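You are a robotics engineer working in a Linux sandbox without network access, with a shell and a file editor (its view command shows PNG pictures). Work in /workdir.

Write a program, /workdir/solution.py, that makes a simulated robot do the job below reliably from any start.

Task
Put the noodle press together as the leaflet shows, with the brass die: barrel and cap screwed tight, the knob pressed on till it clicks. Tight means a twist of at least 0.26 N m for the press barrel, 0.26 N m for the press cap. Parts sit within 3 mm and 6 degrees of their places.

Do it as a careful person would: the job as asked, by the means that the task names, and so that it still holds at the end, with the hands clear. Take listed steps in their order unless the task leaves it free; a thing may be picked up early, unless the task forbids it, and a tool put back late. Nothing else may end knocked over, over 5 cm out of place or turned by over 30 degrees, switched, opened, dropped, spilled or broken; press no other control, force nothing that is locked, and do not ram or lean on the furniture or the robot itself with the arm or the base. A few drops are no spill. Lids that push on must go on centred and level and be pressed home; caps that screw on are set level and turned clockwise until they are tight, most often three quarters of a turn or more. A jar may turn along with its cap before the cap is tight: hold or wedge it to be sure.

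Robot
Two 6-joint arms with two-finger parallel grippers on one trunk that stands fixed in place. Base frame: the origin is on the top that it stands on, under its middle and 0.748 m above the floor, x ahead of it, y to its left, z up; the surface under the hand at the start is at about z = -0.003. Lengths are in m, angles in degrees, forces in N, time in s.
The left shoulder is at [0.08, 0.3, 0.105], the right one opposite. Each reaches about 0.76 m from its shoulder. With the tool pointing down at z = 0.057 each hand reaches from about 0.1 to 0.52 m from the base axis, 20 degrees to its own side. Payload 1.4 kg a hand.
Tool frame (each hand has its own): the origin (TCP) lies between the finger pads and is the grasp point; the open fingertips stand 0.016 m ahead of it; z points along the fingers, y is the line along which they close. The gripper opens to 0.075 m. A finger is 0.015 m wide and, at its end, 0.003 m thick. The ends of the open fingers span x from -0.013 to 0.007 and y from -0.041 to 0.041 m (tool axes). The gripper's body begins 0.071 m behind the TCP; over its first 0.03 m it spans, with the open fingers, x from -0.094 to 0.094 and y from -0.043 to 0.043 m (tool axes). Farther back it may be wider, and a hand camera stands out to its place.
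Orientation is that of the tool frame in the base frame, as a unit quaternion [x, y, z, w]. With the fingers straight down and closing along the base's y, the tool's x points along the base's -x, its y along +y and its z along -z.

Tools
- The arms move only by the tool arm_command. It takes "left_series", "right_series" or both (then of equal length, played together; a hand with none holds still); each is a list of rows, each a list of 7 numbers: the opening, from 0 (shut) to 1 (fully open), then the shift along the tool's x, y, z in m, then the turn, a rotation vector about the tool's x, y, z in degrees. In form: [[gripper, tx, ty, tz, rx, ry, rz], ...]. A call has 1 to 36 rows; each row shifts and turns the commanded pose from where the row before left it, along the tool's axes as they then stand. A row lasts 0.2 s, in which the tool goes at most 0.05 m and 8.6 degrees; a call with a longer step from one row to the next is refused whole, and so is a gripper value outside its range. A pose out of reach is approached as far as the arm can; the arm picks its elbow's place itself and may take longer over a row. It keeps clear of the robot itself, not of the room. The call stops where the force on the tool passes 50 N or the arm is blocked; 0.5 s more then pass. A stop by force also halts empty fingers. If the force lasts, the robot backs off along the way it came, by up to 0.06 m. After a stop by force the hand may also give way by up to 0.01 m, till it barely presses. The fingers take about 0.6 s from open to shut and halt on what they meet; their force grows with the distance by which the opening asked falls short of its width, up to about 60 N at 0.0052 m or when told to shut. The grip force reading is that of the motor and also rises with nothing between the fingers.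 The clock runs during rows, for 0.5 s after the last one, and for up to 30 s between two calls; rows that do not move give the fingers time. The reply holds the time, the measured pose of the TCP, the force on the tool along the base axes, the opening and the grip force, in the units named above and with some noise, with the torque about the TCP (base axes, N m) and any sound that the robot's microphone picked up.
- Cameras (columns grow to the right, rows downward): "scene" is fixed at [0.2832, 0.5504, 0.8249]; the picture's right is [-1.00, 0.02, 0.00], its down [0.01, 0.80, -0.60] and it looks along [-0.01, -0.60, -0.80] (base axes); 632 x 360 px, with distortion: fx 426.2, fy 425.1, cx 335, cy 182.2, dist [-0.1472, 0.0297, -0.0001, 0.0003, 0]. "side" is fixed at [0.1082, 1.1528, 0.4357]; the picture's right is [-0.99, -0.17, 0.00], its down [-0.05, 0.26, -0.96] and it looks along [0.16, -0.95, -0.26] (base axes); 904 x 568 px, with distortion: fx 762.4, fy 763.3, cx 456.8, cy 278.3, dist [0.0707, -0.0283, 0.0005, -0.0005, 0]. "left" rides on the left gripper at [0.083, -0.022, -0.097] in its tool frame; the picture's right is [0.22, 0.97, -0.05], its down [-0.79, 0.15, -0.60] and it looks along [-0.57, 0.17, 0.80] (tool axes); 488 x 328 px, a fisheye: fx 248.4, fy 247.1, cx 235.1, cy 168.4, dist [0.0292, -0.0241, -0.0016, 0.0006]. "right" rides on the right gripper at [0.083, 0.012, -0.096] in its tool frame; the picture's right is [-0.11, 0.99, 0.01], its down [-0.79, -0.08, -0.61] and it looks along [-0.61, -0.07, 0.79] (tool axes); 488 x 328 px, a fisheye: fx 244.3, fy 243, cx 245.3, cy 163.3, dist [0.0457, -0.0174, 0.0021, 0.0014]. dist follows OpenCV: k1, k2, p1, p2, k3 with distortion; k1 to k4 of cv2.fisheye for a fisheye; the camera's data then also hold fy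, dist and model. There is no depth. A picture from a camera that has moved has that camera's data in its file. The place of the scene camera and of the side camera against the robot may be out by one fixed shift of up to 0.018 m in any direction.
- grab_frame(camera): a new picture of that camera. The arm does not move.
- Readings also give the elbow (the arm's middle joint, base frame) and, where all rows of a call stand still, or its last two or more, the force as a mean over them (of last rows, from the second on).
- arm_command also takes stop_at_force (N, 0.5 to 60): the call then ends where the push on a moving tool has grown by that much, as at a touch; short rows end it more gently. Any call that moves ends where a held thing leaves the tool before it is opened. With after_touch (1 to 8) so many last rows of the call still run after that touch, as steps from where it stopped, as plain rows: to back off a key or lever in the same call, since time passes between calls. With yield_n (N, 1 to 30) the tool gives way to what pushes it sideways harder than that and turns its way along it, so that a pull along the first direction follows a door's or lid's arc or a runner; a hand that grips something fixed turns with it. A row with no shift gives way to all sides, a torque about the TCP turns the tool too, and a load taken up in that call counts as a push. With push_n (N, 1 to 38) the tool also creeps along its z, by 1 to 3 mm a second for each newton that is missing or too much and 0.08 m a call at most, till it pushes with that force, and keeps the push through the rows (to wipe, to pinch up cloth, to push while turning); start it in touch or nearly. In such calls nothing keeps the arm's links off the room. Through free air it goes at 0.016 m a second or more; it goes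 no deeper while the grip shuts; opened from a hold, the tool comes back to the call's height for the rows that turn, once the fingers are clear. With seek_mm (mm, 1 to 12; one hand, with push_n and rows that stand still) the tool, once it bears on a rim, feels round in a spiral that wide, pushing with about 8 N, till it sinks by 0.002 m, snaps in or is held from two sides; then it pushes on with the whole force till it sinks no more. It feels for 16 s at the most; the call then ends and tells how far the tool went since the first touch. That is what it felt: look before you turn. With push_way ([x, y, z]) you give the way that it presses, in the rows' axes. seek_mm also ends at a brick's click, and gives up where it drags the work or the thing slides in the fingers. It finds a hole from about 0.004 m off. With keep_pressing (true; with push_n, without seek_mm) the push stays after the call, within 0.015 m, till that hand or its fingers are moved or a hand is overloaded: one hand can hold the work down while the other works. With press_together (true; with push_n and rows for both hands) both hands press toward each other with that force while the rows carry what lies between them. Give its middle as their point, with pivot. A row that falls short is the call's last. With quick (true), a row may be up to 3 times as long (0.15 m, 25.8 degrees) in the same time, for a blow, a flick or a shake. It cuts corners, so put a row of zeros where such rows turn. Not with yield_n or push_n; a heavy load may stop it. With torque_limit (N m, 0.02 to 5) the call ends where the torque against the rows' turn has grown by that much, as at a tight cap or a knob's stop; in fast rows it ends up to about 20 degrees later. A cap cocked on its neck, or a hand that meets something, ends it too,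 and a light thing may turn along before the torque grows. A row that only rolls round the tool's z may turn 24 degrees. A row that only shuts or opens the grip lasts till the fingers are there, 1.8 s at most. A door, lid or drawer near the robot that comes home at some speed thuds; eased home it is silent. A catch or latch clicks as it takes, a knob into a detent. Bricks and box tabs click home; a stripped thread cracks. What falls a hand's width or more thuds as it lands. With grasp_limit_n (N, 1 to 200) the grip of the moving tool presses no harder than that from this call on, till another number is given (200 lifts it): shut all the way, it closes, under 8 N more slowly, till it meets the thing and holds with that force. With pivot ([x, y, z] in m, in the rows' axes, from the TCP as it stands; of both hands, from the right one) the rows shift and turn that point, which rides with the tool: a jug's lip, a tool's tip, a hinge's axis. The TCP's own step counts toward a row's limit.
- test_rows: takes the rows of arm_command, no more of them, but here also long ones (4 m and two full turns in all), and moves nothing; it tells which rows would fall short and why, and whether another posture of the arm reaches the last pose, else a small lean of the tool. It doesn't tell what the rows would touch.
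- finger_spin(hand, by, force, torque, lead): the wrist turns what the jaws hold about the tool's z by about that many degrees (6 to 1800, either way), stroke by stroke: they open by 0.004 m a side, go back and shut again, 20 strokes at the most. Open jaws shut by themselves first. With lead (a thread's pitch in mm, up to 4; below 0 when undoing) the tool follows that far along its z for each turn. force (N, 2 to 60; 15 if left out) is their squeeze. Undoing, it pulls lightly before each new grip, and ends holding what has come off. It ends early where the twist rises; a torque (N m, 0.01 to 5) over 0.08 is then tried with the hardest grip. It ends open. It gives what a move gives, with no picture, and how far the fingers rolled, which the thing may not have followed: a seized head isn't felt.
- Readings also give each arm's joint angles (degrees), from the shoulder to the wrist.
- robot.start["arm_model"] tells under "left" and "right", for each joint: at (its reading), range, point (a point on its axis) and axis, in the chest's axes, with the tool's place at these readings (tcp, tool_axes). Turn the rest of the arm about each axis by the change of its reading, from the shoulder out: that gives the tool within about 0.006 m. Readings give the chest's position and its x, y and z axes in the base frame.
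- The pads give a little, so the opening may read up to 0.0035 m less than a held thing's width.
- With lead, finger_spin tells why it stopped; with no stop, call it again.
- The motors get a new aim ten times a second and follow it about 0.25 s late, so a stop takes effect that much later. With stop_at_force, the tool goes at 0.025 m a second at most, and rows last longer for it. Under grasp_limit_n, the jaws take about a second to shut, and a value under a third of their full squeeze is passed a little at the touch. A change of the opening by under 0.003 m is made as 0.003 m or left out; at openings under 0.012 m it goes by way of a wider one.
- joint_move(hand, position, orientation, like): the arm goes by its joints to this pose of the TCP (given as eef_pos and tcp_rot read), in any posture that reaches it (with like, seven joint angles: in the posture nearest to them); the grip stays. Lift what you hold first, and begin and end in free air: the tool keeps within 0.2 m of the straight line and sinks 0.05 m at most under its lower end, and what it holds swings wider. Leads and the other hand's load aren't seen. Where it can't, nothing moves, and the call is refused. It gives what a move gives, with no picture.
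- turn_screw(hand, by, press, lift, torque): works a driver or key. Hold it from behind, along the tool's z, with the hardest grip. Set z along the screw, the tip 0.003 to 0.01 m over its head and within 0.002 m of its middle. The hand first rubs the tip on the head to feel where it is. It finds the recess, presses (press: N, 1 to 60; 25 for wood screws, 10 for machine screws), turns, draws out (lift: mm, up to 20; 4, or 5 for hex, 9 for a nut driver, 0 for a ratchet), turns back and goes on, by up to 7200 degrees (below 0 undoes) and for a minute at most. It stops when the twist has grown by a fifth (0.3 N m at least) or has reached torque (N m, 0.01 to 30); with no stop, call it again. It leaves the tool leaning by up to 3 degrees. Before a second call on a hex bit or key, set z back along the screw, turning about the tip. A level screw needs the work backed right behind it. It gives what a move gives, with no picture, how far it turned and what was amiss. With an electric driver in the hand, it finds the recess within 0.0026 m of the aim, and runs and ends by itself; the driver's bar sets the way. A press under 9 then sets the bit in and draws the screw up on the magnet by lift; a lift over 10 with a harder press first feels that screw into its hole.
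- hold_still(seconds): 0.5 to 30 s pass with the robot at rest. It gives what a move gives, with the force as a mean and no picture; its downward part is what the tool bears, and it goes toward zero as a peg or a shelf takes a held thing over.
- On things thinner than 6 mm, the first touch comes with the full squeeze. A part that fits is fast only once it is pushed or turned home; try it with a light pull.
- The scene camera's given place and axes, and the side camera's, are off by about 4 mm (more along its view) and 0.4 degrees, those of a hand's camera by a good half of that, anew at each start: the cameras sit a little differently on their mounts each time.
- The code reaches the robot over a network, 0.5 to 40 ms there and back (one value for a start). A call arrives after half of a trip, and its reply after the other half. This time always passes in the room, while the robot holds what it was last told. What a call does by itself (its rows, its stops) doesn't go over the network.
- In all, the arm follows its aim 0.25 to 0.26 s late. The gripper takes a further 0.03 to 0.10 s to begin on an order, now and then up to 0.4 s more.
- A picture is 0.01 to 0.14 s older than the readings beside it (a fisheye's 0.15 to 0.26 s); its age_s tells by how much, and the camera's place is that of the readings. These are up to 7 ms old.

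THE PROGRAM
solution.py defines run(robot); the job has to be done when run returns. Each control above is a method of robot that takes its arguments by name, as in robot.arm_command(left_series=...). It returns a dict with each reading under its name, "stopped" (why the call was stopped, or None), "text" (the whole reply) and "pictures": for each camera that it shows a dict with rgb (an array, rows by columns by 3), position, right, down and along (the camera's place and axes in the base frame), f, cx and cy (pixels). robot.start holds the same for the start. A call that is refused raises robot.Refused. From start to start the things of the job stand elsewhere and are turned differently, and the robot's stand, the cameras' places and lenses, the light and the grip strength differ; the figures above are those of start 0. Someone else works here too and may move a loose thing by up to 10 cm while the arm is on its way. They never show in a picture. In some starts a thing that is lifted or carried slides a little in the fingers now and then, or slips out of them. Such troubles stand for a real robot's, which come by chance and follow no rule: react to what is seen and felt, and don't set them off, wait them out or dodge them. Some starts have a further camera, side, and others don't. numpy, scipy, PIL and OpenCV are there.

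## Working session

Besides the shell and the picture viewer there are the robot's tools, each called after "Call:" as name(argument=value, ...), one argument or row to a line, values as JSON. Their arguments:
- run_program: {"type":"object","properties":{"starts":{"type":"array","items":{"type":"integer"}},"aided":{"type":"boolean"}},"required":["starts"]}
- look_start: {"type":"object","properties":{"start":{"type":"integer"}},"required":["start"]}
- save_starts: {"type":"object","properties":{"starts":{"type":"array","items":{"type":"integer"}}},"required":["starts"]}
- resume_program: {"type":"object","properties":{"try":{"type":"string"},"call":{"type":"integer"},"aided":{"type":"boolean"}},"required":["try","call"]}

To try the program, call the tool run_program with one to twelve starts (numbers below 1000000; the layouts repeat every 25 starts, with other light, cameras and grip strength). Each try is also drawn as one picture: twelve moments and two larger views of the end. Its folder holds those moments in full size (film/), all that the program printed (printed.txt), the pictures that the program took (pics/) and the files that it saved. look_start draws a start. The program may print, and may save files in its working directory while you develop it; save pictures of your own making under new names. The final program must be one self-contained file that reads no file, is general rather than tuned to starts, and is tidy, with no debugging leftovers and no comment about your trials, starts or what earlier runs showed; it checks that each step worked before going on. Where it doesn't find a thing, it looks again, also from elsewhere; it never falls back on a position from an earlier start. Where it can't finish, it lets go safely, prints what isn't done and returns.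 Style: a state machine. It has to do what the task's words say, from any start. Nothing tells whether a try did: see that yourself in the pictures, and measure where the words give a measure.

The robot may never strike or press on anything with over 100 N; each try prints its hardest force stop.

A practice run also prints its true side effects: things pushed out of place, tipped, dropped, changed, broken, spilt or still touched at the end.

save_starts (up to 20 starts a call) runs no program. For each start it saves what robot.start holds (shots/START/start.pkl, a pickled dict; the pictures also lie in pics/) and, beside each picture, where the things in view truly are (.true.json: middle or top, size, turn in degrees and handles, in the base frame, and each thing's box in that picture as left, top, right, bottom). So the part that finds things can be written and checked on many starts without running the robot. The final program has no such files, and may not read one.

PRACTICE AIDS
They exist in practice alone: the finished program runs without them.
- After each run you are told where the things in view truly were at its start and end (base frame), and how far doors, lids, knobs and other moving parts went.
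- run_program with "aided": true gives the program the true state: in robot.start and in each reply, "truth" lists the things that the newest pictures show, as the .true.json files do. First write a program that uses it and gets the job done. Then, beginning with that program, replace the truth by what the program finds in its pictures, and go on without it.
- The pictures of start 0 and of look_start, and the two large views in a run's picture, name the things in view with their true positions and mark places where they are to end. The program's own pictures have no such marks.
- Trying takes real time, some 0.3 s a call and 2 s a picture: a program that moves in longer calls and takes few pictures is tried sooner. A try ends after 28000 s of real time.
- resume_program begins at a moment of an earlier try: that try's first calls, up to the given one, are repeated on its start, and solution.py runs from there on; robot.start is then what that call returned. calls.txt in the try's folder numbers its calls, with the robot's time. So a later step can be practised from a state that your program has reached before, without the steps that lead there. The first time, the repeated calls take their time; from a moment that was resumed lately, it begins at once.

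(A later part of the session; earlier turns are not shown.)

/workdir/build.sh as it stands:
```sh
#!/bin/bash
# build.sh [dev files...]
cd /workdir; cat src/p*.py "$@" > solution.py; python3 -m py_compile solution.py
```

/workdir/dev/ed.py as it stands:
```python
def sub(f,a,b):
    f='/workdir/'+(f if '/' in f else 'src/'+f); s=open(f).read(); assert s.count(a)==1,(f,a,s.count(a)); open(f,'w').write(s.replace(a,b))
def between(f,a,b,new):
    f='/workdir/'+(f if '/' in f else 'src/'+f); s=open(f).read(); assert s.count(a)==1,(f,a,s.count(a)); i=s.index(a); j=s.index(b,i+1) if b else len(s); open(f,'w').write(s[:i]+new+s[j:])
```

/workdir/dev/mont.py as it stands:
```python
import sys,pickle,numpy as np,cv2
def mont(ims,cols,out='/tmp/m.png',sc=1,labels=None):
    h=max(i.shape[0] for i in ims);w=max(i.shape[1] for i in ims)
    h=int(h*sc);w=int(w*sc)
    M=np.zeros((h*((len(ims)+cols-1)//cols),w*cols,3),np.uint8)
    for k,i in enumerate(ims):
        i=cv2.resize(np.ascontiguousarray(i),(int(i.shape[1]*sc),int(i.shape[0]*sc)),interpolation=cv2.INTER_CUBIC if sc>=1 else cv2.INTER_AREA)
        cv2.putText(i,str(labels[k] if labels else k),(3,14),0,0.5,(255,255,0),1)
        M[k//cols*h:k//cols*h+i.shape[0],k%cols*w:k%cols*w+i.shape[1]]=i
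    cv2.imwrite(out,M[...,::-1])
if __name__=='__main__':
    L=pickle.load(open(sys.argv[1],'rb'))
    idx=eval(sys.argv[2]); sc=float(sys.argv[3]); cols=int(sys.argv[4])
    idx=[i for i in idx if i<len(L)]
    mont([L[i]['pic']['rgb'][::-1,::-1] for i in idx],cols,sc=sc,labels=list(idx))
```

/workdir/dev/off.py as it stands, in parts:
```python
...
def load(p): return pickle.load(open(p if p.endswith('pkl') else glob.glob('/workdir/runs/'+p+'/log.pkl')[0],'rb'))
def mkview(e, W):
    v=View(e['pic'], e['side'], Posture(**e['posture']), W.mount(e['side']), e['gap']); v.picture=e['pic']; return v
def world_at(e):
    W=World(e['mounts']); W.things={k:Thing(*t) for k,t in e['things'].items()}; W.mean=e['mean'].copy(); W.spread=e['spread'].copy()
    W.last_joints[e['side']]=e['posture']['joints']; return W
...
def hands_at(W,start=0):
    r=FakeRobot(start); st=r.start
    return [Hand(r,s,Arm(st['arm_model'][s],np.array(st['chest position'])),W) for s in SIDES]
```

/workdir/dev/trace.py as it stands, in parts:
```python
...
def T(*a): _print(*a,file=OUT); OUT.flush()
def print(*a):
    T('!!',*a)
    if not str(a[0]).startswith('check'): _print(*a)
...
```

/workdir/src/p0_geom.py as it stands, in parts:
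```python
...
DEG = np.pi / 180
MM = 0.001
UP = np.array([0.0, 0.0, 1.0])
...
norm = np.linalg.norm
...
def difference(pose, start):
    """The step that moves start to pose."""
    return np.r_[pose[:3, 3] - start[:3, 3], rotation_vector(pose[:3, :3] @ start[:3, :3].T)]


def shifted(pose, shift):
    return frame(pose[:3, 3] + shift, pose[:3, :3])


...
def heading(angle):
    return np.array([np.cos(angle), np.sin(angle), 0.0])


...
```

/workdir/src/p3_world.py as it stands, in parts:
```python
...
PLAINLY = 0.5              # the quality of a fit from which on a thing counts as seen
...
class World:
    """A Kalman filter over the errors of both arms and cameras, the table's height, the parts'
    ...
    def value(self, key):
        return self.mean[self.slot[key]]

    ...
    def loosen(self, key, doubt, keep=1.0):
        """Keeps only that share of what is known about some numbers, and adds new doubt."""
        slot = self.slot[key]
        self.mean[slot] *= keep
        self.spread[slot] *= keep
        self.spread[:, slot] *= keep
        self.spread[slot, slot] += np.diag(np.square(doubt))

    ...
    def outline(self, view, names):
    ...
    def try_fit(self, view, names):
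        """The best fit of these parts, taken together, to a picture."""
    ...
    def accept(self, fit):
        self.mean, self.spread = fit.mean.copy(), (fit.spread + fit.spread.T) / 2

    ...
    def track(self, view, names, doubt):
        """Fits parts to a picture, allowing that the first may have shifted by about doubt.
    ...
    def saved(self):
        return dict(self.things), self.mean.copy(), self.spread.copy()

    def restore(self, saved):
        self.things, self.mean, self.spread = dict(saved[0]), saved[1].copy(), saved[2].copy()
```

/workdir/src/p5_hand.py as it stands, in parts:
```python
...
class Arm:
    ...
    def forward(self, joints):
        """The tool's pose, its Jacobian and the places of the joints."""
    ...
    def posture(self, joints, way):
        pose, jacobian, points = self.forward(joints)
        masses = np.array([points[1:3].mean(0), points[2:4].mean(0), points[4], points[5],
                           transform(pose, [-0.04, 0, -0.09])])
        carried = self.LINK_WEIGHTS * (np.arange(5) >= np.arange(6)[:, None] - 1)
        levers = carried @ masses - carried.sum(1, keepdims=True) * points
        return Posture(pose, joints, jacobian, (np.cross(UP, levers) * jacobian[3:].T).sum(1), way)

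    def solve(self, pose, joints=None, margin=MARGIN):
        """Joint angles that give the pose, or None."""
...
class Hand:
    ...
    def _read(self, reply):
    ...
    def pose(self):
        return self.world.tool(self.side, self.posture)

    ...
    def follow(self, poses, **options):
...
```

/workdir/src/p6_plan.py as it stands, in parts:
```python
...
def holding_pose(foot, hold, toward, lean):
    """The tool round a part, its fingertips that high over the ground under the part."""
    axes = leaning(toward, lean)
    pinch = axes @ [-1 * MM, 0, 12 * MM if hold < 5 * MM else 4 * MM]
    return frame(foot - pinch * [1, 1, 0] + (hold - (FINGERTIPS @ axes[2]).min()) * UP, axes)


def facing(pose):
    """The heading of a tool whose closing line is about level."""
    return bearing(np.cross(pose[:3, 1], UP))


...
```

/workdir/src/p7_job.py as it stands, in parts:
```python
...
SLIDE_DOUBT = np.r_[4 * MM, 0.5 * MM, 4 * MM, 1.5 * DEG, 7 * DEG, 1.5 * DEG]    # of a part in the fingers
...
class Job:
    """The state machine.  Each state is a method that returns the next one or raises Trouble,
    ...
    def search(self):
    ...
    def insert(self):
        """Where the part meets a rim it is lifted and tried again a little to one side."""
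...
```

View /tmp/m.png

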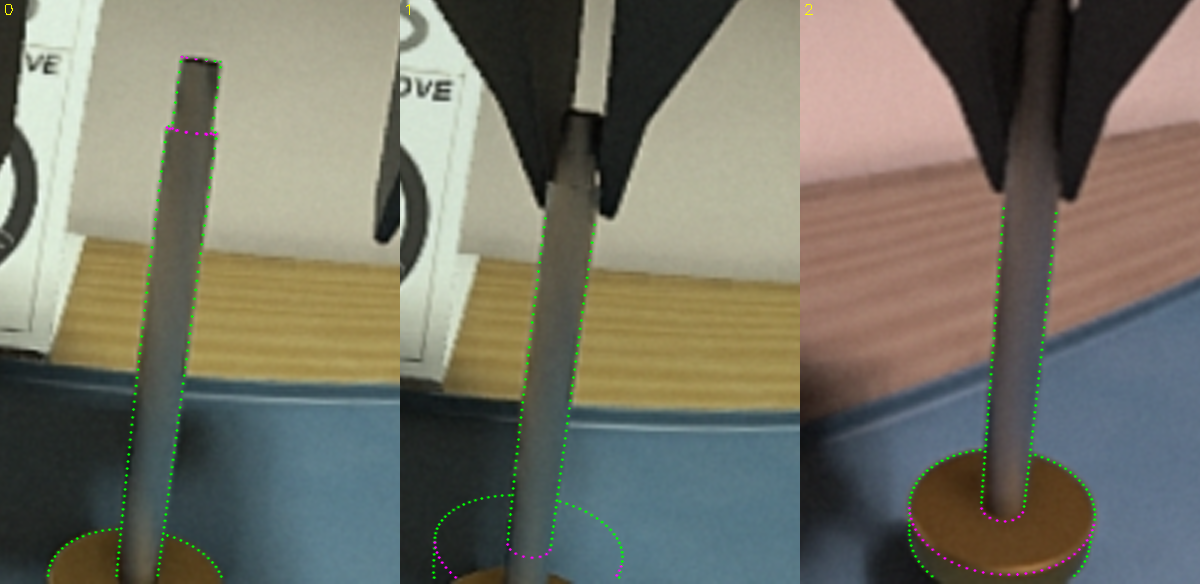

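```bash
cd /workdir && grep "STOP" runs/020_start19/trace.txt | tail -4 | cut -c1-250; cat > dev/stats.py <<'E'
import re,glob,sys,numpy as np,collections
Q=collections.defaultdict(list)
for d in sorted(glob.glob('/workdir/runs/'+sys.argv[1])):
    try: T=open(d+'/trace.txt').read().split('\n')
    except: continue
    st=None; out=[]; 
    for l in T:
        m=re.match(r"== (\w+) \[(?:'(\w+)')?\]",l)
        if m: st,cur=m.groups()
        m=re.match(r"   pic\d+ (\w+) (.*?) \[",l)
        if m and st in('CARRY','INSERT') and m[1]==cur: Q[cur].append(max(float(x.split('/')[0]) for x in m[2].split()))
    for n in ('barrel','cap'):
        ys=[];sy=[];sp=[];on=False;last=''
        for l in T:
            if l.startswith('== '): on=f"['{n}']" in l
            t=re.findall(r"\(\[([-\d.]+), ([-\d.]+)\], \[[^\]]*\], ([-\d.]+), \d+\)",l)
            if on and l.startswith('   check') and len(t)==2: ys.append(float(t[0][2])); sy.append(float(t[1][2])); sp.append([float(t[1][0]),float(t[1][1])])
            if on and l.startswith('   stroke') and t: ys.append(float(t[0][2])); last=l.split(')')[-1].split('|')[0].split()
        if len(sy)>1:
            tot=sum((a-b+30)%360-30 for a,b in zip(ys,ys[1:])); s=(sy[0]-sy[-1]+90)%360-90
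            out.append(f"{n} {tot-s:.0f} stand {s:.0f} slid {np.hypot(*np.subtract(sp[0],sp[-1]))*1e3:.0f} last {' '.join(last[-6:])};")
    snap=[re.findall(r"[-\d.]+",l)[-1] for l in T if 'HEARD snap' in l]
    pecks={n:0 for n in ('die','barrel','piston','cap','knob')}
    for l in T:
        m=re.match(r"== (\w+) \[(?:'(\w+)')?\]",l)
        if m: st,cur=m.groups()
        if st=='INSERT' and re.match(r"   pic\d+ stand",l): pecks[cur]+=1
    print(d.split('/')[-1],*out,'snap',snap,'pecks',list(pecks.values()))
if len(sys.argv)>2:
    for k,q in Q.items(): print(k,len(q),np.percentile(q,[0,2,5,10,50]).round(2))
E
python3 dev/stats.py '020_*' q; python3 - <<'E'
import pickle
for s in (0,19,20,15,13):
    st=pickle.load(open(f'/workdir/shots/{s}/start.pkl','rb')); print(s,st['right_eef_pos'],st['left_eef_pos'])
E
```

```text
   STOP stopped in row 10 (right hand): the arm was blocked; the commanded pose is now the measured one at [ 0.28 -0.47  0.21]
   STOP stopped in row 9 (right hand): the arm was blocked (forearm on something outside); the commanded pose is now the measured one at [ 0.29 -0.48  0.2 ]
   STOP stopped in row 10 (right hand): the arm was blocked; the commanded pose is now the measured one at [ 0.29 -0.48  0.2 ]
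   STOP stopped in row 9 (right hand): the arm was blocked (forearm on something outside); the commanded pose is now the measured one at [ 0.29 -0.48  0.2 ]
020_start16 barrel 1158 stand 0 slid 0 last 28 35 33 36 72 73; cap 1159 stand 0 slid 1 last 32 41 46 39 74 66; snap ['10.2'] pecks [2, 1, 1, 1, 1]
020_start17 barrel 1167 stand 0 slid 0 last 26 29 28 31 81 81; cap 1166 stand 0 slid 0 last 36 31 33 71 68; snap ['18.7'] pecks [1, 1, 1, 1, 1]
020_start18 barrel 885 stand 1 slid 1 last 24 24 72 75; cap 885 stand 0 slid 0 last 33 40 41 41 57 64; snap ['7.'] pecks [1, 1, 1, 1, 1]
020_start19 barrel 1117 stand 16 slid 14 last 29 34 34 34 68 60; snap [] pecks [1, 1, 0, 0, 0]
020_start20 barrel 1142 stand 0 slid 0 last 32 35 67 66; cap 1155 stand 2 slid 2 last 40 42 38 42 79 79; snap ['8.8'] pecks [1, 1, 1, 1, 1]
020_start21 barrel 1240 stand -1 slid 0 last 38 46 45 42 70 72; cap 1253 stand 0 slid 1 last 47 48 50 45 84 81; snap ['3.5'] pecks [1, 1, 1, 1, 1]
020_start22 barrel 973 stand -1 slid 1 last 31 37 35 38 51 55; cap 958 stand 0 slid 0 last 26 26 30 24 69 73; snap ['3.'] pecks [1, 1, 1, 1, 1]
020_start23 barrel 953 stand 74 slid 15 last 50 48 53 46 57 52; cap 962 stand 28 slid 20 last 49 49 51 48 52 55; snap ['15.5'] pecks [1, 1, 1, 1, 1]
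020_start5 barrel 1106 stand 2 slid 2 last 39 44 43 44 57 60; cap 1106 stand 1 slid 2 last 30 64 63; snap ['20.7'] pecks [1, 1, 1, 1, 2]
020_start8 barrel 1115 stand 1 slid 2 last 46 47 49 53 67 65; cap 1102 stand 2 slid 1 last 38 43 40 47 73 71; snap ['22.8'] pecks [1, 1, 1, 1, 1]
die 44 [0.78 0.78 0.79 0.79 0.86]
barrel 40 [0.87 0.88 0.88 0.89 0.92]
piston 39 [0.54 0.56 0.69 0.73 0.87]
cap 34 [0.85 0.86 0.86 0.87 0.91]
knob 36 [0.79 0.8  0.8  0.8  0.96]
0 [0.399, -0.2964, 0.1308] [0.3993, 0.2963, 0.1302]
19 [0.389, -0.2192, 0.1308] [0.2064, 0.5145, 0.1297]
20 [0.3893, -0.2191, 0.1306] [0.3992, 0.2961, 0.1299]
15 [0.3989, -0.2963, 0.1304] [0.3994, 0.2964, 0.1235]
13 [0.3997, -0.2968, 0.1305] [0.3998, 0.2964, 0.1267]
```

```bash
cd /workdir && sed -n 914,924p runs/020_start16/calls.txt && cat > dev/x1.py <<'E'

np.set_printoptions(suppress=True, precision=1, linewidth=170)
def run(robot):
    j=Job(robot); h=j.hands[0]; h.opening=0.0
    h.follow([h.pose]*2); pose=h.pose; q0=h.posture.joints
    def show(*a): print(*a,h.force,(difference(h.pose,pose)*[1e3,1e3,1e3,57,57,57]),'cmd',(difference(h.command,h.posture.pose)*[1e3,1e3,1e3,57,57,57]),h.heard)
    way=0.1*heading(facing(pose))-UP
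    try:
        for f in range(10,70,5):
            h.follow([pose]*2,load=np.r_[f*way,0,0,0],rest=2); show(f)
    except Trouble as t: show(f,t)
    h.follow([pose]*4); show('back')
    try:
        for f in range(10,70,5):
            h.follow([pose],load=np.r_[f*way,0,0,0],rest=0); show(f)
    except Trouble as t: show(f,t)
    h.follow([pose]*4); show('back')
    for n in (15,25,38):
        r=robot.arm_command(left_series=[[0,0,0,0,0,0,0]]*15,push_n=n,push_way=(pose[:3,:3].T@-UP).tolist(),keep_pressing=True); h._read(r); show('push',n,r['stopped'],r.get('left_mean force'))
        print([l for l in r['text'].split('\n') if not l.startswith(('right','chest','left_'))])
E
./build.sh dev/x1.py
```

```text
914 1101.5 s arm_command
915 1102.2 s arm_command
916 1103.3 s arm_command
917 1104.6 s arm_command
918 1106.0 s arm_command
919 1107.3 s arm_command
920 1108.6 s arm_command
921 1110.0 s arm_command
922 1111.3 s arm_command
923 1112.5 s arm_command
924 1120.6 s arm_command
```

Call:
resume_program(
  try="020_start16",
  call=916,
)

```text
start 16: the program crashed; ended at 1103 s after 0 calls; force stops 0; side effects: press knob is still touched; picture: runs/021_start16/film.png
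truly, at the start (base frame, m): press stand middle [0.401, 0.049, 0.049], turned -106.0 degrees; brass die middle [0.311, 0.341, 0.008], turned 103.0 degrees; press piston middle [0.383, -0.176, 0.07], turned -106.0 degrees; press barrel middle [0.435, 0.311, 0.051], turned 74.0 degrees; press cap middle [0.251, -0.149, 0.014], turned -38.0 degrees; wooden knob middle [0.201, -0.296, 0.023], turned -37.0 degrees; blue tray middle [0.389, 0.383, 0.006], turned -98.0 degrees; blue tray middle [0.316, -0.255, 0.006], turned -92.0 degrees; star die middle [0.325, 0.432, 0.008], turned 172.0 degrees; noodle press leaflet middle [0.64, 0.013, 0.132], turned -95.0 degrees
truly, at the end (base frame, m): press stand middle [0.4, 0.049, 0.049], turned -106.0 degrees; brass die middle [0.401, 0.049, 0.098], turned 42.0 degrees; press piston middle [0.401, 0.049, 0.168], turned -85.0 degrees; press barrel middle [0.4, 0.049, 0.136], turned -39.0 degrees; press cap middle [0.4, 0.049, 0.184], turned -72.0 degrees; wooden knob middle [0.401, 0.049, 0.241], turned 34.0 degrees; noodle press leaflet middle [0.64, 0.013, 0.132], turned -95.0 degrees; blue tray middle [0.316, -0.255, 0.006], turned -92.0 degrees; blue tray middle [0.389, 0.383, 0.006], turned -98.0 degrees
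Traceback (most recent call last):
  File "solution.py", line 1669, in run
    j=Job(robot); h=j.hands[0]; h.opening=0.0
  File "solution.py", line 1266, in __init__
    self.world = World({side: inverse(arms[side].tool) @ camera_frame(start["pictures"][side]) for side in SIDES})
                                                                      ~~~~~~~~~~~~~~~~~^^^^^^
KeyError: 'left'
```

```bash
cd /workdir && sed -i "s|    j=Job(robot); h=j.hands\[0\]; h.opening=0.0|    st=robot.start; h=Hand(robot,'left',Arm(st['arm_model']['left'],np.array(st['chest position'])),World({})); h.opening=0.0|" dev/x1.py && ./build.sh dev/x1.py
```

```text
(no output)
```

Call:
resume_program(
  try="020_start16",
  call=916,
)

```text
start 16: the program ran to its end; ended at 1132 s after 19 calls; force stops 0; side effects: press knob is still touched; picture: runs/022_start16/film.png
truly, at the start (base frame, m): press stand middle [0.401, 0.049, 0.049], turned -106.0 degrees; brass die middle [0.311, 0.341, 0.008], turned 103.0 degrees; press piston middle [0.383, -0.176, 0.07], turned -106.0 degrees; press barrel middle [0.435, 0.311, 0.051], turned 74.0 degrees; press cap middle [0.251, -0.149, 0.014], turned -38.0 degrees; wooden knob middle [0.201, -0.296, 0.023], turned -37.0 degrees; blue tray middle [0.389, 0.383, 0.006], turned -98.0 degrees; blue tray middle [0.316, -0.255, 0.006], turned -92.0 degrees; star die middle [0.325, 0.432, 0.008], turned 172.0 degrees; noodle press leaflet middle [0.64, 0.013, 0.132], turned -95.0 degrees
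truly, at the end (base frame, m): press stand middle [0.41, 0.04, 0.065], turned -107.0 degrees; press piston middle [0.43, 0.02, 0.181], turned -87.0 degrees; press barrel middle [0.424, 0.025, 0.15], turned -39.0 degrees; press cap middle [0.431, 0.017, 0.197], turned -73.0 degrees; wooden knob middle [0.441, 0.008, 0.251], turned 29.0 degrees; noodle press leaflet middle [0.64, 0.013, 0.132], turned -95.0 degrees; blue tray middle [0.316, -0.255, 0.006], turned -92.0 degrees
10 [-1.2  1.   5.6] [-1.5  1.9 -2.2  0.3  0.3 -0. ] cmd [-16.1  11.5 -21.3   4.2   5.7   0. ] 
15 [ 2.4 -1.1 14.3] [-3.6  1.7 -4.2  0.7  0.7 -0.1] cmd [-23.5  18.9 -29.8   6.1   8.3   0.1] 
20 [ 0.2 -1.  16.5] [-3.1  2.6 -6.4  0.8  0.9 -0.2] cmd [-34.   25.5 -37.1   8.3  11.1   0.2] 
25 [-0.1 -1.3 17.4] [ -3.5   2.9 -10.7   1.4   1.6  -0.1] cmd [-43.9  32.9 -41.4   9.9  13.4   0.2] 
30 [ 1.5 -2.7 19.5] [ -4.3   3.9 -13.3   1.7   2.   -0.1] cmd [-53.7  39.9 -46.3  11.9  16.    0.2] 
35 [ 7.3 -5.3 26.3] [ -4.8   4.  -15.2   1.6   1.9  -0.1] cmd [-64.   48.  -51.   14.3  19.    0.2] snap
40 stopped in row 4 (left hand): the arm was blocked; the commanded pose is now the measured one [-2.3  1.6 10.8] [-1.7  1.4 -4.5  0.3  0.4 -0.1] cmd [0. 0. 0. 0. 0. 0.] snap
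back [-4.4  3.1  4.6] [ 0.3  0.1 -2.5  0.1  0.2  0. ] cmd [-0.3 -0.1  2.5 -0.1 -0.2 -0. ] snap
10 [-1.2  0.1 16.7] [-1.1  1.2 -5.5  0.6  0.7 -0. ] cmd [-16.5  12.2 -18.    4.    5.3   0. ] snap
15 [-1.8  0.5 16.6] [-1.9  1.7 -7.5  0.7  0.9 -0.1] cmd [-25.2  18.9 -26.5   6.1   8.1   0.1] snap
20 [ 0.3 -0.4 18.2] [ -2.2   2.1 -12.5   1.3   1.6  -0.1] cmd [-34.9  26.  -31.    7.8  10.4   0.2] snap
25 [-0.2  0.1 22.1] [ -2.9   1.4 -14.6   1.5   1.9  -0.2] cmd [-44.5  34.4 -37.5   9.9  13.    0.3] snap
30 [ 2.9 -1.7 30.2] [ -3.5   1.5 -16.    1.7   2.   -0.4] cmd [-54.5  42.3 -43.6  12.   15.9   0.4] snap
35 stopped in row 1 (left hand): the arm was blocked; the commanded pose is now the measured one [-3.1  3.3 13. ] [-1.7 -0.3 -4.5  0.2  0.3 -0.2] cmd [0. 0. 0. 0. 0. 0.] snap
back [-5.4  3.9  5.2] [ 0.4  0.1 -2.8  0.1  0.3 -0. ] cmd [-0.4 -0.1  2.8 -0.1 -0.3  0. ] snap
push 15 None [-6.2, 4.33, 15.64] [-6.5  4.  15.7] [ 0.5 -0.7 -6.3 -0.7 -0.7 -0.1] cmd [-0.5  0.7  6.3  0.7  0.7  0.1] snap
['time_s: 1125.2', "left joints allow a turn about the tool's z of: [120.0, -120.0]", 'stops so far: 2']
push 25 None [-9.81, 6.38, 23.51] [-9.1  5.7 24.6] [  7.9  -7.5 -10.3  -3.4  -4.3  -0.3] cmd [-7.9  7.5 10.3  3.4  4.3  0.3] snap
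['time_s: 1128.7', "left joints allow a turn about the tool's z of: [120.0, -120.0]", 'stops so far: 2']
push 38 None [-7.95, 2.29, 28.54] [-6.   0.2 30.9] [ 38.7 -39.4 -10.5 -14.3 -17.7  -2.3] cmd [-38.7  39.4  10.5  14.3  17.7   2.3] snap
['time_s: 1132.2', "left joints allow a turn about the tool's z of: [120.0, -120.0]", 'stops so far: 2']
```

```bash
cd /workdir && python3 - <<'E'
import re,glob
for d in sorted(glob.glob('runs/0*')):
    try: T=open(d+'/trace.txt').read()
    except: continue
    m=re.search(r"== PRESS.*?\n(.*?)\n(==|!!)",T,re.S)
    if not m: continue
    F=re.findall(r"\] \[\s*([-\d.]+)\s+([-\d.]+)\s+([-\d.]+)\s*\] \[",m[1])
    tk=re.findall(r"== TAKE \['knob'\].*",T)
    st=re.findall(r"stand .*?\(\[([-\d.]+), ([-\d.]+)\]",T)[-1]
    print(d[5:],tk[-1].split(' t ')[1][6:] if tk else '','R %.2f'%((float(st[0])-.06)**2+(float(st[1])-.3)**2)**.5,' '.join(f[2] for f in F[1:]))
E
cd dev; cat > t9.py <<'E'
from off import *
W=World({}); H=hands_at(W)[0]
def cap(r,lean,k=0.1,deep=0,hold=13):
    pose=holding_pose(H.arm.foot+r*heading(0)+0.218*UP,hold*MM,0,lean*DEG); P=pose[:3,3].copy()
    pose=shifted(pose,pose[:3,2]*deep)
    q=H.arm.solve(pose)
    if q is None: return -1
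    J=H.arm.forward(q)[1]; best=0
    for f in range(5,90):
        F=f*(k*heading(0)-UP); b=J.T@np.r_[F,np.cross(P-pose[:3,3],F)]/H.STIFFNESS
        d=difference(H.arm.forward(q+b)[0],pose)
        if (q+b)[3]>H.arm.high[3] or norm(d[:3])>0.108: break
        best=f
    return best
for deep in (0,0.025):
  for r in (0.22,0.26,0.3,0.35,0.4,0.43,0.48,0.52):
    print(deep,r,[cap(r,l,deep=deep) for l in (16,20,24,28,32,36,40,44,48)])
E
python3 t9.py
```

```text
015_start0 lean 34 R 0.43 9.3 11.1 10.2 2.8
015_start13 lean 30 R 0.36 0.7 10. 14.3 -5.4
015_start6 lean 26 R 0.23 8.9 10.4 12.2 17.3 18.2 21.3 23.3 -5.4
015_start7 lean 30 R 0.31 6.2 13.3 1.4
016_start14 lean 34 R 0.44 12.9 3.3
016_start16  lean 34 R 0.42 3.2 9.6 12.6 16.7 17. 20.2 -2.6
016_start5 lean 30 R 0.42 5.8 14.5 14.9 16.5 -1.7
016_start8 lean 26 R 0.30 11. 13.5 13. 14.1 18.2 20.7 19.5 2.9
016_start9 lean 30 R 0.38 8.7 14.4 14.5 17.5 -4.8
017_start15 left hold 13 swing -30 lean 32 cost 1.0 r 0.23 R 0.26 10.4 1.5
020_start16  left hold 13 swing -30 lean 47 cost 16.5 r 0.61 R 0.42 9.6 11.6 15.2 18.5 17.8 22.4 10.2
020_start17  left hold 13 swing 0 lean 32 cost 2.9 r 0.47 R 0.38 4.9 8.5 12.8 18.7 -3.6
020_start18 left hold 13 swing 0 lean 32 cost 2.9 r 0.54 R 0.32 7.6 1.3
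020_start20 left hold 13 swing 0 lean 32 cost 0.6 r 0.30 R 0.41 9.1 6.2 8.8 -3.5
020_start21 left hold 13 swing 0 lean 32 cost 3.8 r 0.56 R 0.39 3.5 -0.1
020_start22 left hold 13 swing 0 lean 36 cost 4.6 r 0.55 R 0.41 3. -5.9
020_start23 left hold 13 swing -30 lean 36 cost 2.0 r 0.31 R 0.41 4.8 12.6 12.7 15.5 3.2
020_start5  right hold 13 swing -30 lean 47 cost 6.2 r 0.24 R 0.41 8.4 11.4 9.4 14.6 20.7 -6.2
020_start8 left hold 13 swing 0 lean 32 cost 0.0 r 0.34 R 0.30 5.4 10.1 15.4 14.7 18.2 19.3 22.8 -2.5
0 0.22 [-1, -1, 31, 36, 39, 41, 43, 43, 37]
0 0.26 [-1, 36, 45, 48, 49, 51, 49, 42, 37]
0 0.3 [-1, 38, 50, 54, 56, 57, 48, 41, 36]
0 0.35 [-1, -1, 43, 53, 58, 57, 47, 41, 36]
0 0.4 [-1, -1, -1, 40, 53, 56, 47, 40, 35]
0 0.43 [-1, -1, -1, 20, 43, 55, 46, 40, 35]
0 0.48 [-1, -1, -1, -1, -1, 35, 46, 39, 34]
0 0.52 [-1, -1, -1, -1, -1, -1, -1, 39, 34]
0.025 0.22 [89, 89, 87, 74, 68, 65, 56, 48, 42]
0.025 0.26 [89, 89, 89, 87, 80, 66, 55, 47, 41]
0.025 0.3 [89, 89, 89, 89, 82, 65, 54, 46, 41]
0.025 0.35 [-1, 89, 89, 89, 80, 64, 53, 45, 40]
0.025 0.4 [-1, -1, 66, 78, 78, 63, 52, 45, 39]
0.025 0.43 [-1, -1, -1, 56, 71, 62, 51, 44, 39]
0.025 0.48 [-1, -1, -1, -1, -1, 55, 51, 43, 38]
0.025 0.52 [-1, -1, -1, -1, -1, -1, -1, 43, 37]
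```

```bash
cd /workdir && cat > /tmp/e.py <<'E'
import sys; sys.path.insert(0,'/workdir/dev')
from ed import *
between('p3_world.py','    def track(self','    def saved','''    def track(self, view, names, *doubts):
        """Fits parts to a picture, allowing that the first may have shifted by about the first doubt,
        or by the next if that fits poorly.  Returns how plainly they are there; 1 if the picture
        cannot show them."""
        fit, before = self.try_fit(view, names), self.saved()
        if fit.mean is None:
            return 1.0
        for doubt in doubts:
            self.loosen(names[0], doubt)
            shifted_fit = self.try_fit(view, names)
            self.restore(before)
            if shifted_fit.merit > fit.merit + 8 and shifted_fit.quality > 0.6:
                fit = shifted_fit
            if fit.quality > 0.75:
                break
        if fit.quality >= PLAINLY:
            self.accept(fit)
        return fit.quality

''')
E
python3 /tmp/e.py; cd dev; cat > t10.py <<'E'
from off import *
import os
for d in sorted(glob.glob('/workdir/runs/020_*')+glob.glob('/workdir/runs/017_*')):
    L=load(d+'/log.pkl'); o=[]
    for i,e in enumerate(L):
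        if e['things'].get('piston',['table'])[0]==e['side']:
            W=world_at(e); v=mkview(e,W); b=W.pose('piston',v.posture); q0=W.try_fit(v,['piston']).quality
            q=W.track(v,['piston'],SLIDE_DOUBT,SLIDE_DOUBT*[4,1,4,1,2,1]); dd=difference(W.pose('piston',v.posture),b)
            o.append(f'{q0:.2f}>{q:.2f} {dd[2]*1e3:.0f}mm {norm(dd[3:])/DEG:.0f}d')
    print(d[14:],' | '.join(o))
E
python3 t10.py
```

```text
017_start15 0.92>0.92 1mm 0d | 0.90>0.90 0mm 0d | 0.67>0.93 -5mm 0d | 0.92>0.92 -0mm 0d | 0.91>0.91 -0mm 0d
017_start16 
017_start5 0.84>0.84 1mm 0d | 0.76>0.76 -1mm 0d | 0.83>0.83 -0mm 0d | 0.88>0.88 -0mm 0d | 0.83>0.83 -0mm 0d
017_start8 
020_start16 0.88>0.88 1mm 0d | 0.78>0.86 -4mm 3d | 0.87>0.87 -0mm 0d | 0.89>0.89 0mm 0d | 0.89>0.89 0mm 0d
020_start17 0.93>0.93 2mm 0d | 0.76>0.76 -0mm 0d | 0.82>0.82 -0mm 0d | 0.88>0.88 -0mm 0d | 0.79>0.79 -0mm 0d
020_start18 0.94>0.94 -0mm 0d | 0.90>0.90 -0mm 0d | 0.92>0.92 -0mm 0d | 0.91>0.91 0mm 0d | 0.93>0.93 0mm 0d
020_start19 0.65>0.65 1mm 3d | 0.70>0.70 0mm 0d | 0.51>0.78 13mm 19d | 0.23>0.73 0mm 9d | 0.47>0.47 0mm 0d | 0.54>0.77 6mm 8d
020_start20 0.57>0.92 -19mm 2d | 0.50>0.90 -17mm 1d | 0.87>0.87 -0mm 0d | 0.86>0.86 -0mm 0d
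020_start21 0.95>0.95 -0mm 0d | 0.86>0.86 -0mm 0d | 0.91>0.91 -0mm 0d | 0.93>0.93 0mm 0d | 0.94>0.94 0mm 0d
020_start22 0.88>0.88 -0mm 0d | 0.84>0.84 -0mm 0d | 0.86>0.86 -0mm 0d | 0.87>0.87 -0mm 0d | 0.85>0.85 -0mm 0d
020_start23 0.94>0.94 0mm 0d | 0.92>0.92 -0mm 0d | 0.92>0.92 0mm 0d | 0.85>0.85 0mm 0d | 0.94>0.94 -0mm 0d
020_start5 0.86>0.86 0mm 0d | 0.72>0.73 -3mm 2d | 0.83>0.83 1mm 1d | 0.89>0.89 0mm 0d | 0.78>0.78 0mm 0d
020_start8 0.94>0.94 0mm 1d | 0.87>0.87 -1mm 0d | 0.90>0.92 -2mm 0d | 0.82>0.82 1mm 0d | 0.89>0.89 -0mm 0d
```

```bash
cd /workdir && cat > /tmp/e.py <<'E'
import sys; sys.path.insert(0,'/workdir/dev')
from ed import *
between('p3_world.py','    def track(self','    def saved','''    def track(self, view, names, doubt, shifts=(0,)):
        """Fits parts to a picture, allowing that the first may have moved by about doubt from one of
        the shifts; the later ones are tried only while the fit is poor.  Returns how plainly the
        parts are there; 1 if the picture cannot show them."""
        fit, before = self.try_fit(view, names), self.saved()
        if fit.mean is None:
            return 1.0
        for shift in shifts:
            self.value(names[0])[:3] += shift
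            self.loosen(names[0], doubt)
            shifted_fit = self.try_fit(view, names)
            self.restore(before)
            if shifted_fit.merit > fit.merit + 8 and shifted_fit.quality > 0.6:
                fit = shifted_fit
            if fit.quality > 0.75:
                break
        if fit.quality >= PLAINLY:
            self.accept(fit)
        return fit.quality

''')
sub('dev/t10.py','SLIDE_DOUBT*[4,1,4,1,2,1]','np.outer([0,.012,.024,.036],-v.posture.pose[2,:3])')
E
python3 /tmp/e.py; cd dev; python3 t10.py
```

```text
017_start15 0.92>0.92 1mm 0d | 0.90>0.90 0mm 0d | 0.67>0.93 -5mm 0d | 0.92>0.92 -0mm 0d | 0.91>0.91 -0mm 0d
017_start16 
017_start5 0.84>0.84 1mm 0d | 0.76>0.76 -1mm 0d | 0.83>0.83 -0mm 0d | 0.88>0.88 -0mm 0d | 0.83>0.83 -0mm 0d
017_start8 
020_start16 0.88>0.88 1mm 0d | 0.78>0.86 -4mm 3d | 0.87>0.87 -0mm 0d | 0.89>0.89 0mm 0d | 0.89>0.89 0mm 0d
020_start17 0.93>0.93 2mm 0d | 0.76>0.76 -0mm 0d | 0.82>0.82 -0mm 0d | 0.88>0.88 -0mm 0d | 0.79>0.79 -0mm 0d
020_start18 0.94>0.94 -0mm 0d | 0.90>0.90 -0mm 0d | 0.92>0.92 -0mm 0d | 0.91>0.91 0mm 0d | 0.93>0.93 0mm 0d
020_start19 0.65>0.65 1mm 3d | 0.70>0.70 0mm 0d | 0.51>0.78 13mm 19d | 0.23>0.73 0mm 9d | 0.47>0.85 -6mm 23d | 0.54>0.77 6mm 8d
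020_start20 0.57>0.92 -19mm 2d | 0.50>0.90 -17mm 1d | 0.87>0.87 -0mm 0d | 0.86>0.86 -0mm 0d
020_start21 0.95>0.95 -0mm 0d | 0.86>0.86 -0mm 0d | 0.91>0.91 -0mm 0d | 0.93>0.93 0mm 0d | 0.94>0.94 0mm 0d
020_start22 0.88>0.88 -0mm 0d | 0.84>0.84 -0mm 0d | 0.86>0.86 -0mm 0d | 0.87>0.87 -0mm 0d | 0.85>0.85 -0mm 0d
020_start23 0.94>0.94 0mm 0d | 0.92>0.92 -0mm 0d | 0.92>0.92 0mm 0d | 0.85>0.85 0mm 0d | 0.94>0.94 -0mm 0d
020_start5 0.86>0.86 0mm 0d | 0.72>0.73 -3mm 2d | 0.83>0.83 1mm 1d | 0.89>0.89 0mm 0d | 0.78>0.78 0mm 0d
020_start8 0.94>0.94 0mm 1d | 0.87>0.87 -1mm 0d | 0.90>0.92 -2mm 0d | 0.82>0.82 1mm 0d | 0.89>0.89 -0mm 0d
```

```bash
cd /workdir/dev; cat > t11.py <<'E'
from off import *
L=load('020_start19'); ims=[]
for i in (50,51):
  e=L[i]
  for s in (0,.012,.024,.036):
    W=world_at(e); v=mkview(e,W); b=W.pose('piston',v.posture)
    W.value('piston')[:3]+=-s*v.posture.pose[2,:3]; W.loosen('piston',SLIDE_DOUBT); f=W.try_fit(v,['piston']); W.accept(f)
    print(i,s,round(f.quality,2),round(f.share,2),round(f.merit),len(W.outline(v,['piston']).outer),difference(W.pose('piston',v.posture),b)*[1e3,1e3,1e3,57,57,57])
E
python3 t11.py
```

```text
50 0 0.63 0.59 83 151 [-4.42  5.23  5.07  2.31  1.77  0.05]
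50 0.012 0.89 0.44 87 96 [-13.38  13.55  -8.88   7.91   7.93   0.06]
50 0.024 0.9 0.5 90 105 [ -2.47   3.57 -22.89   1.7    1.38  -0.19]
50 0.036 0.85 0.55 88 122 [  6.13  -4.52 -33.78  -2.8   -3.21   0.2 ]
51 0 0.7 0.57 96 143 [-1.97 -0.18  0.42 -0.44  0.08 -0.  ]
51 0.012 0.79 0.57 101 125 [  0.46  -0.31 -10.41  -0.59  -1.53   0.03]
51 0.024 0.96 0.49 101 107 [  0.33  -0.17 -23.84  -0.48  -0.96  -0.04]
51 0.036 0.89 0.45 86 107 [-10.05   0.89 -33.86   0.17   5.82  -0.17]
```

```bash
cd /workdir && cat > /tmp/e.py <<'E'
import sys; sys.path.insert(0,'/workdir/dev')
from ed import *
between('p3_world.py','    def track(self','    def saved','''    def _fit_moved(self, view, names, doubt, shift=0):
        before = self.saved()
        self.value(names[0])[:3] += shift
        self.loosen(names[0], doubt)
        fit = self.try_fit(view, names)
        self.restore(before)
        return fit

    def track(self, view, names, doubt, shifts=()):
        """Fits parts to a picture, allowing that the first may have moved by about doubt, and if
        that fits poorly, by one of the shifts.  Returns how plainly the parts are there; 1 if the
        picture cannot show them."""
        fit = self.try_fit(view, names)
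        if fit.mean is None:
            return 1.0
        other = self._fit_moved(view, names, doubt)
        if other.merit > fit.merit + 8 and other.quality > 0.6:
            fit = other
        if fit.quality < 0.75:
            others = [self._fit_moved(view, names, doubt, shift) for shift in shifts]
            fit = max([other for other in others if other.quality > max(0.75, fit.quality + 0.15)],
                      key=lambda other: other.merit * other.quality, default=fit)
        if fit.quality >= PLAINLY:
            self.accept(fit)
        return fit.quality

''')
sub('dev/t10.py','[0,.012,','[.012,')
E
python3 /tmp/e.py; cd dev; python3 t10.py
```

```text
017_start15 0.92>0.92 1mm 0d | 0.90>0.90 0mm 0d | 0.67>0.93 -5mm 0d | 0.92>0.92 -0mm 0d | 0.91>0.91 -0mm 0d
017_start16 
017_start5 0.84>0.84 1mm 0d | 0.76>0.76 -1mm 0d | 0.83>0.83 -0mm 0d | 0.88>0.88 -0mm 0d | 0.83>0.83 -0mm 0d
017_start8 
020_start16 0.88>0.88 1mm 0d | 0.78>0.86 -4mm 3d | 0.87>0.87 -0mm 0d | 0.89>0.89 0mm 0d | 0.89>0.89 0mm 0d
020_start17 0.93>0.93 2mm 0d | 0.76>0.76 -0mm 0d | 0.82>0.82 -0mm 0d | 0.88>0.88 -0mm 0d | 0.79>0.79 -0mm 0d
020_start18 0.94>0.94 -0mm 0d | 0.90>0.90 -0mm 0d | 0.92>0.92 -0mm 0d | 0.91>0.91 0mm 0d | 0.93>0.93 0mm 0d
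020_start19 0.65>0.90 -23mm 2d | 0.70>0.96 -24mm 1d | 0.51>0.78 13mm 19d | 0.23>0.73 0mm 9d | 0.47>0.85 -6mm 23d | 0.54>0.77 6mm 8d
020_start20 0.57>0.92 -19mm 2d | 0.50>0.90 -17mm 1d | 0.87>0.87 -0mm 0d | 0.86>0.86 -0mm 0d
020_start21 0.95>0.95 -0mm 0d | 0.86>0.86 -0mm 0d | 0.91>0.91 -0mm 0d | 0.93>0.93 0mm 0d | 0.94>0.94 0mm 0d
020_start22 0.88>0.88 -0mm 0d | 0.84>0.84 -0mm 0d | 0.86>0.86 -0mm 0d | 0.87>0.87 -0mm 0d | 0.85>0.85 -0mm 0d
020_start23 0.94>0.94 0mm 0d | 0.92>0.92 -0mm 0d | 0.92>0.92 0mm 0d | 0.85>0.85 0mm 0d | 0.94>0.94 -0mm 0d
020_start5 0.86>0.86 0mm 0d | 0.72>0.73 -3mm 2d | 0.83>0.83 1mm 1d | 0.89>0.89 0mm 0d | 0.78>0.78 0mm 0d
020_start8 0.94>0.94 0mm 1d | 0.87>0.87 -1mm 0d | 0.90>0.92 -2mm 0d | 0.82>0.82 1mm 0d | 0.89>0.89 -0mm 0d
```

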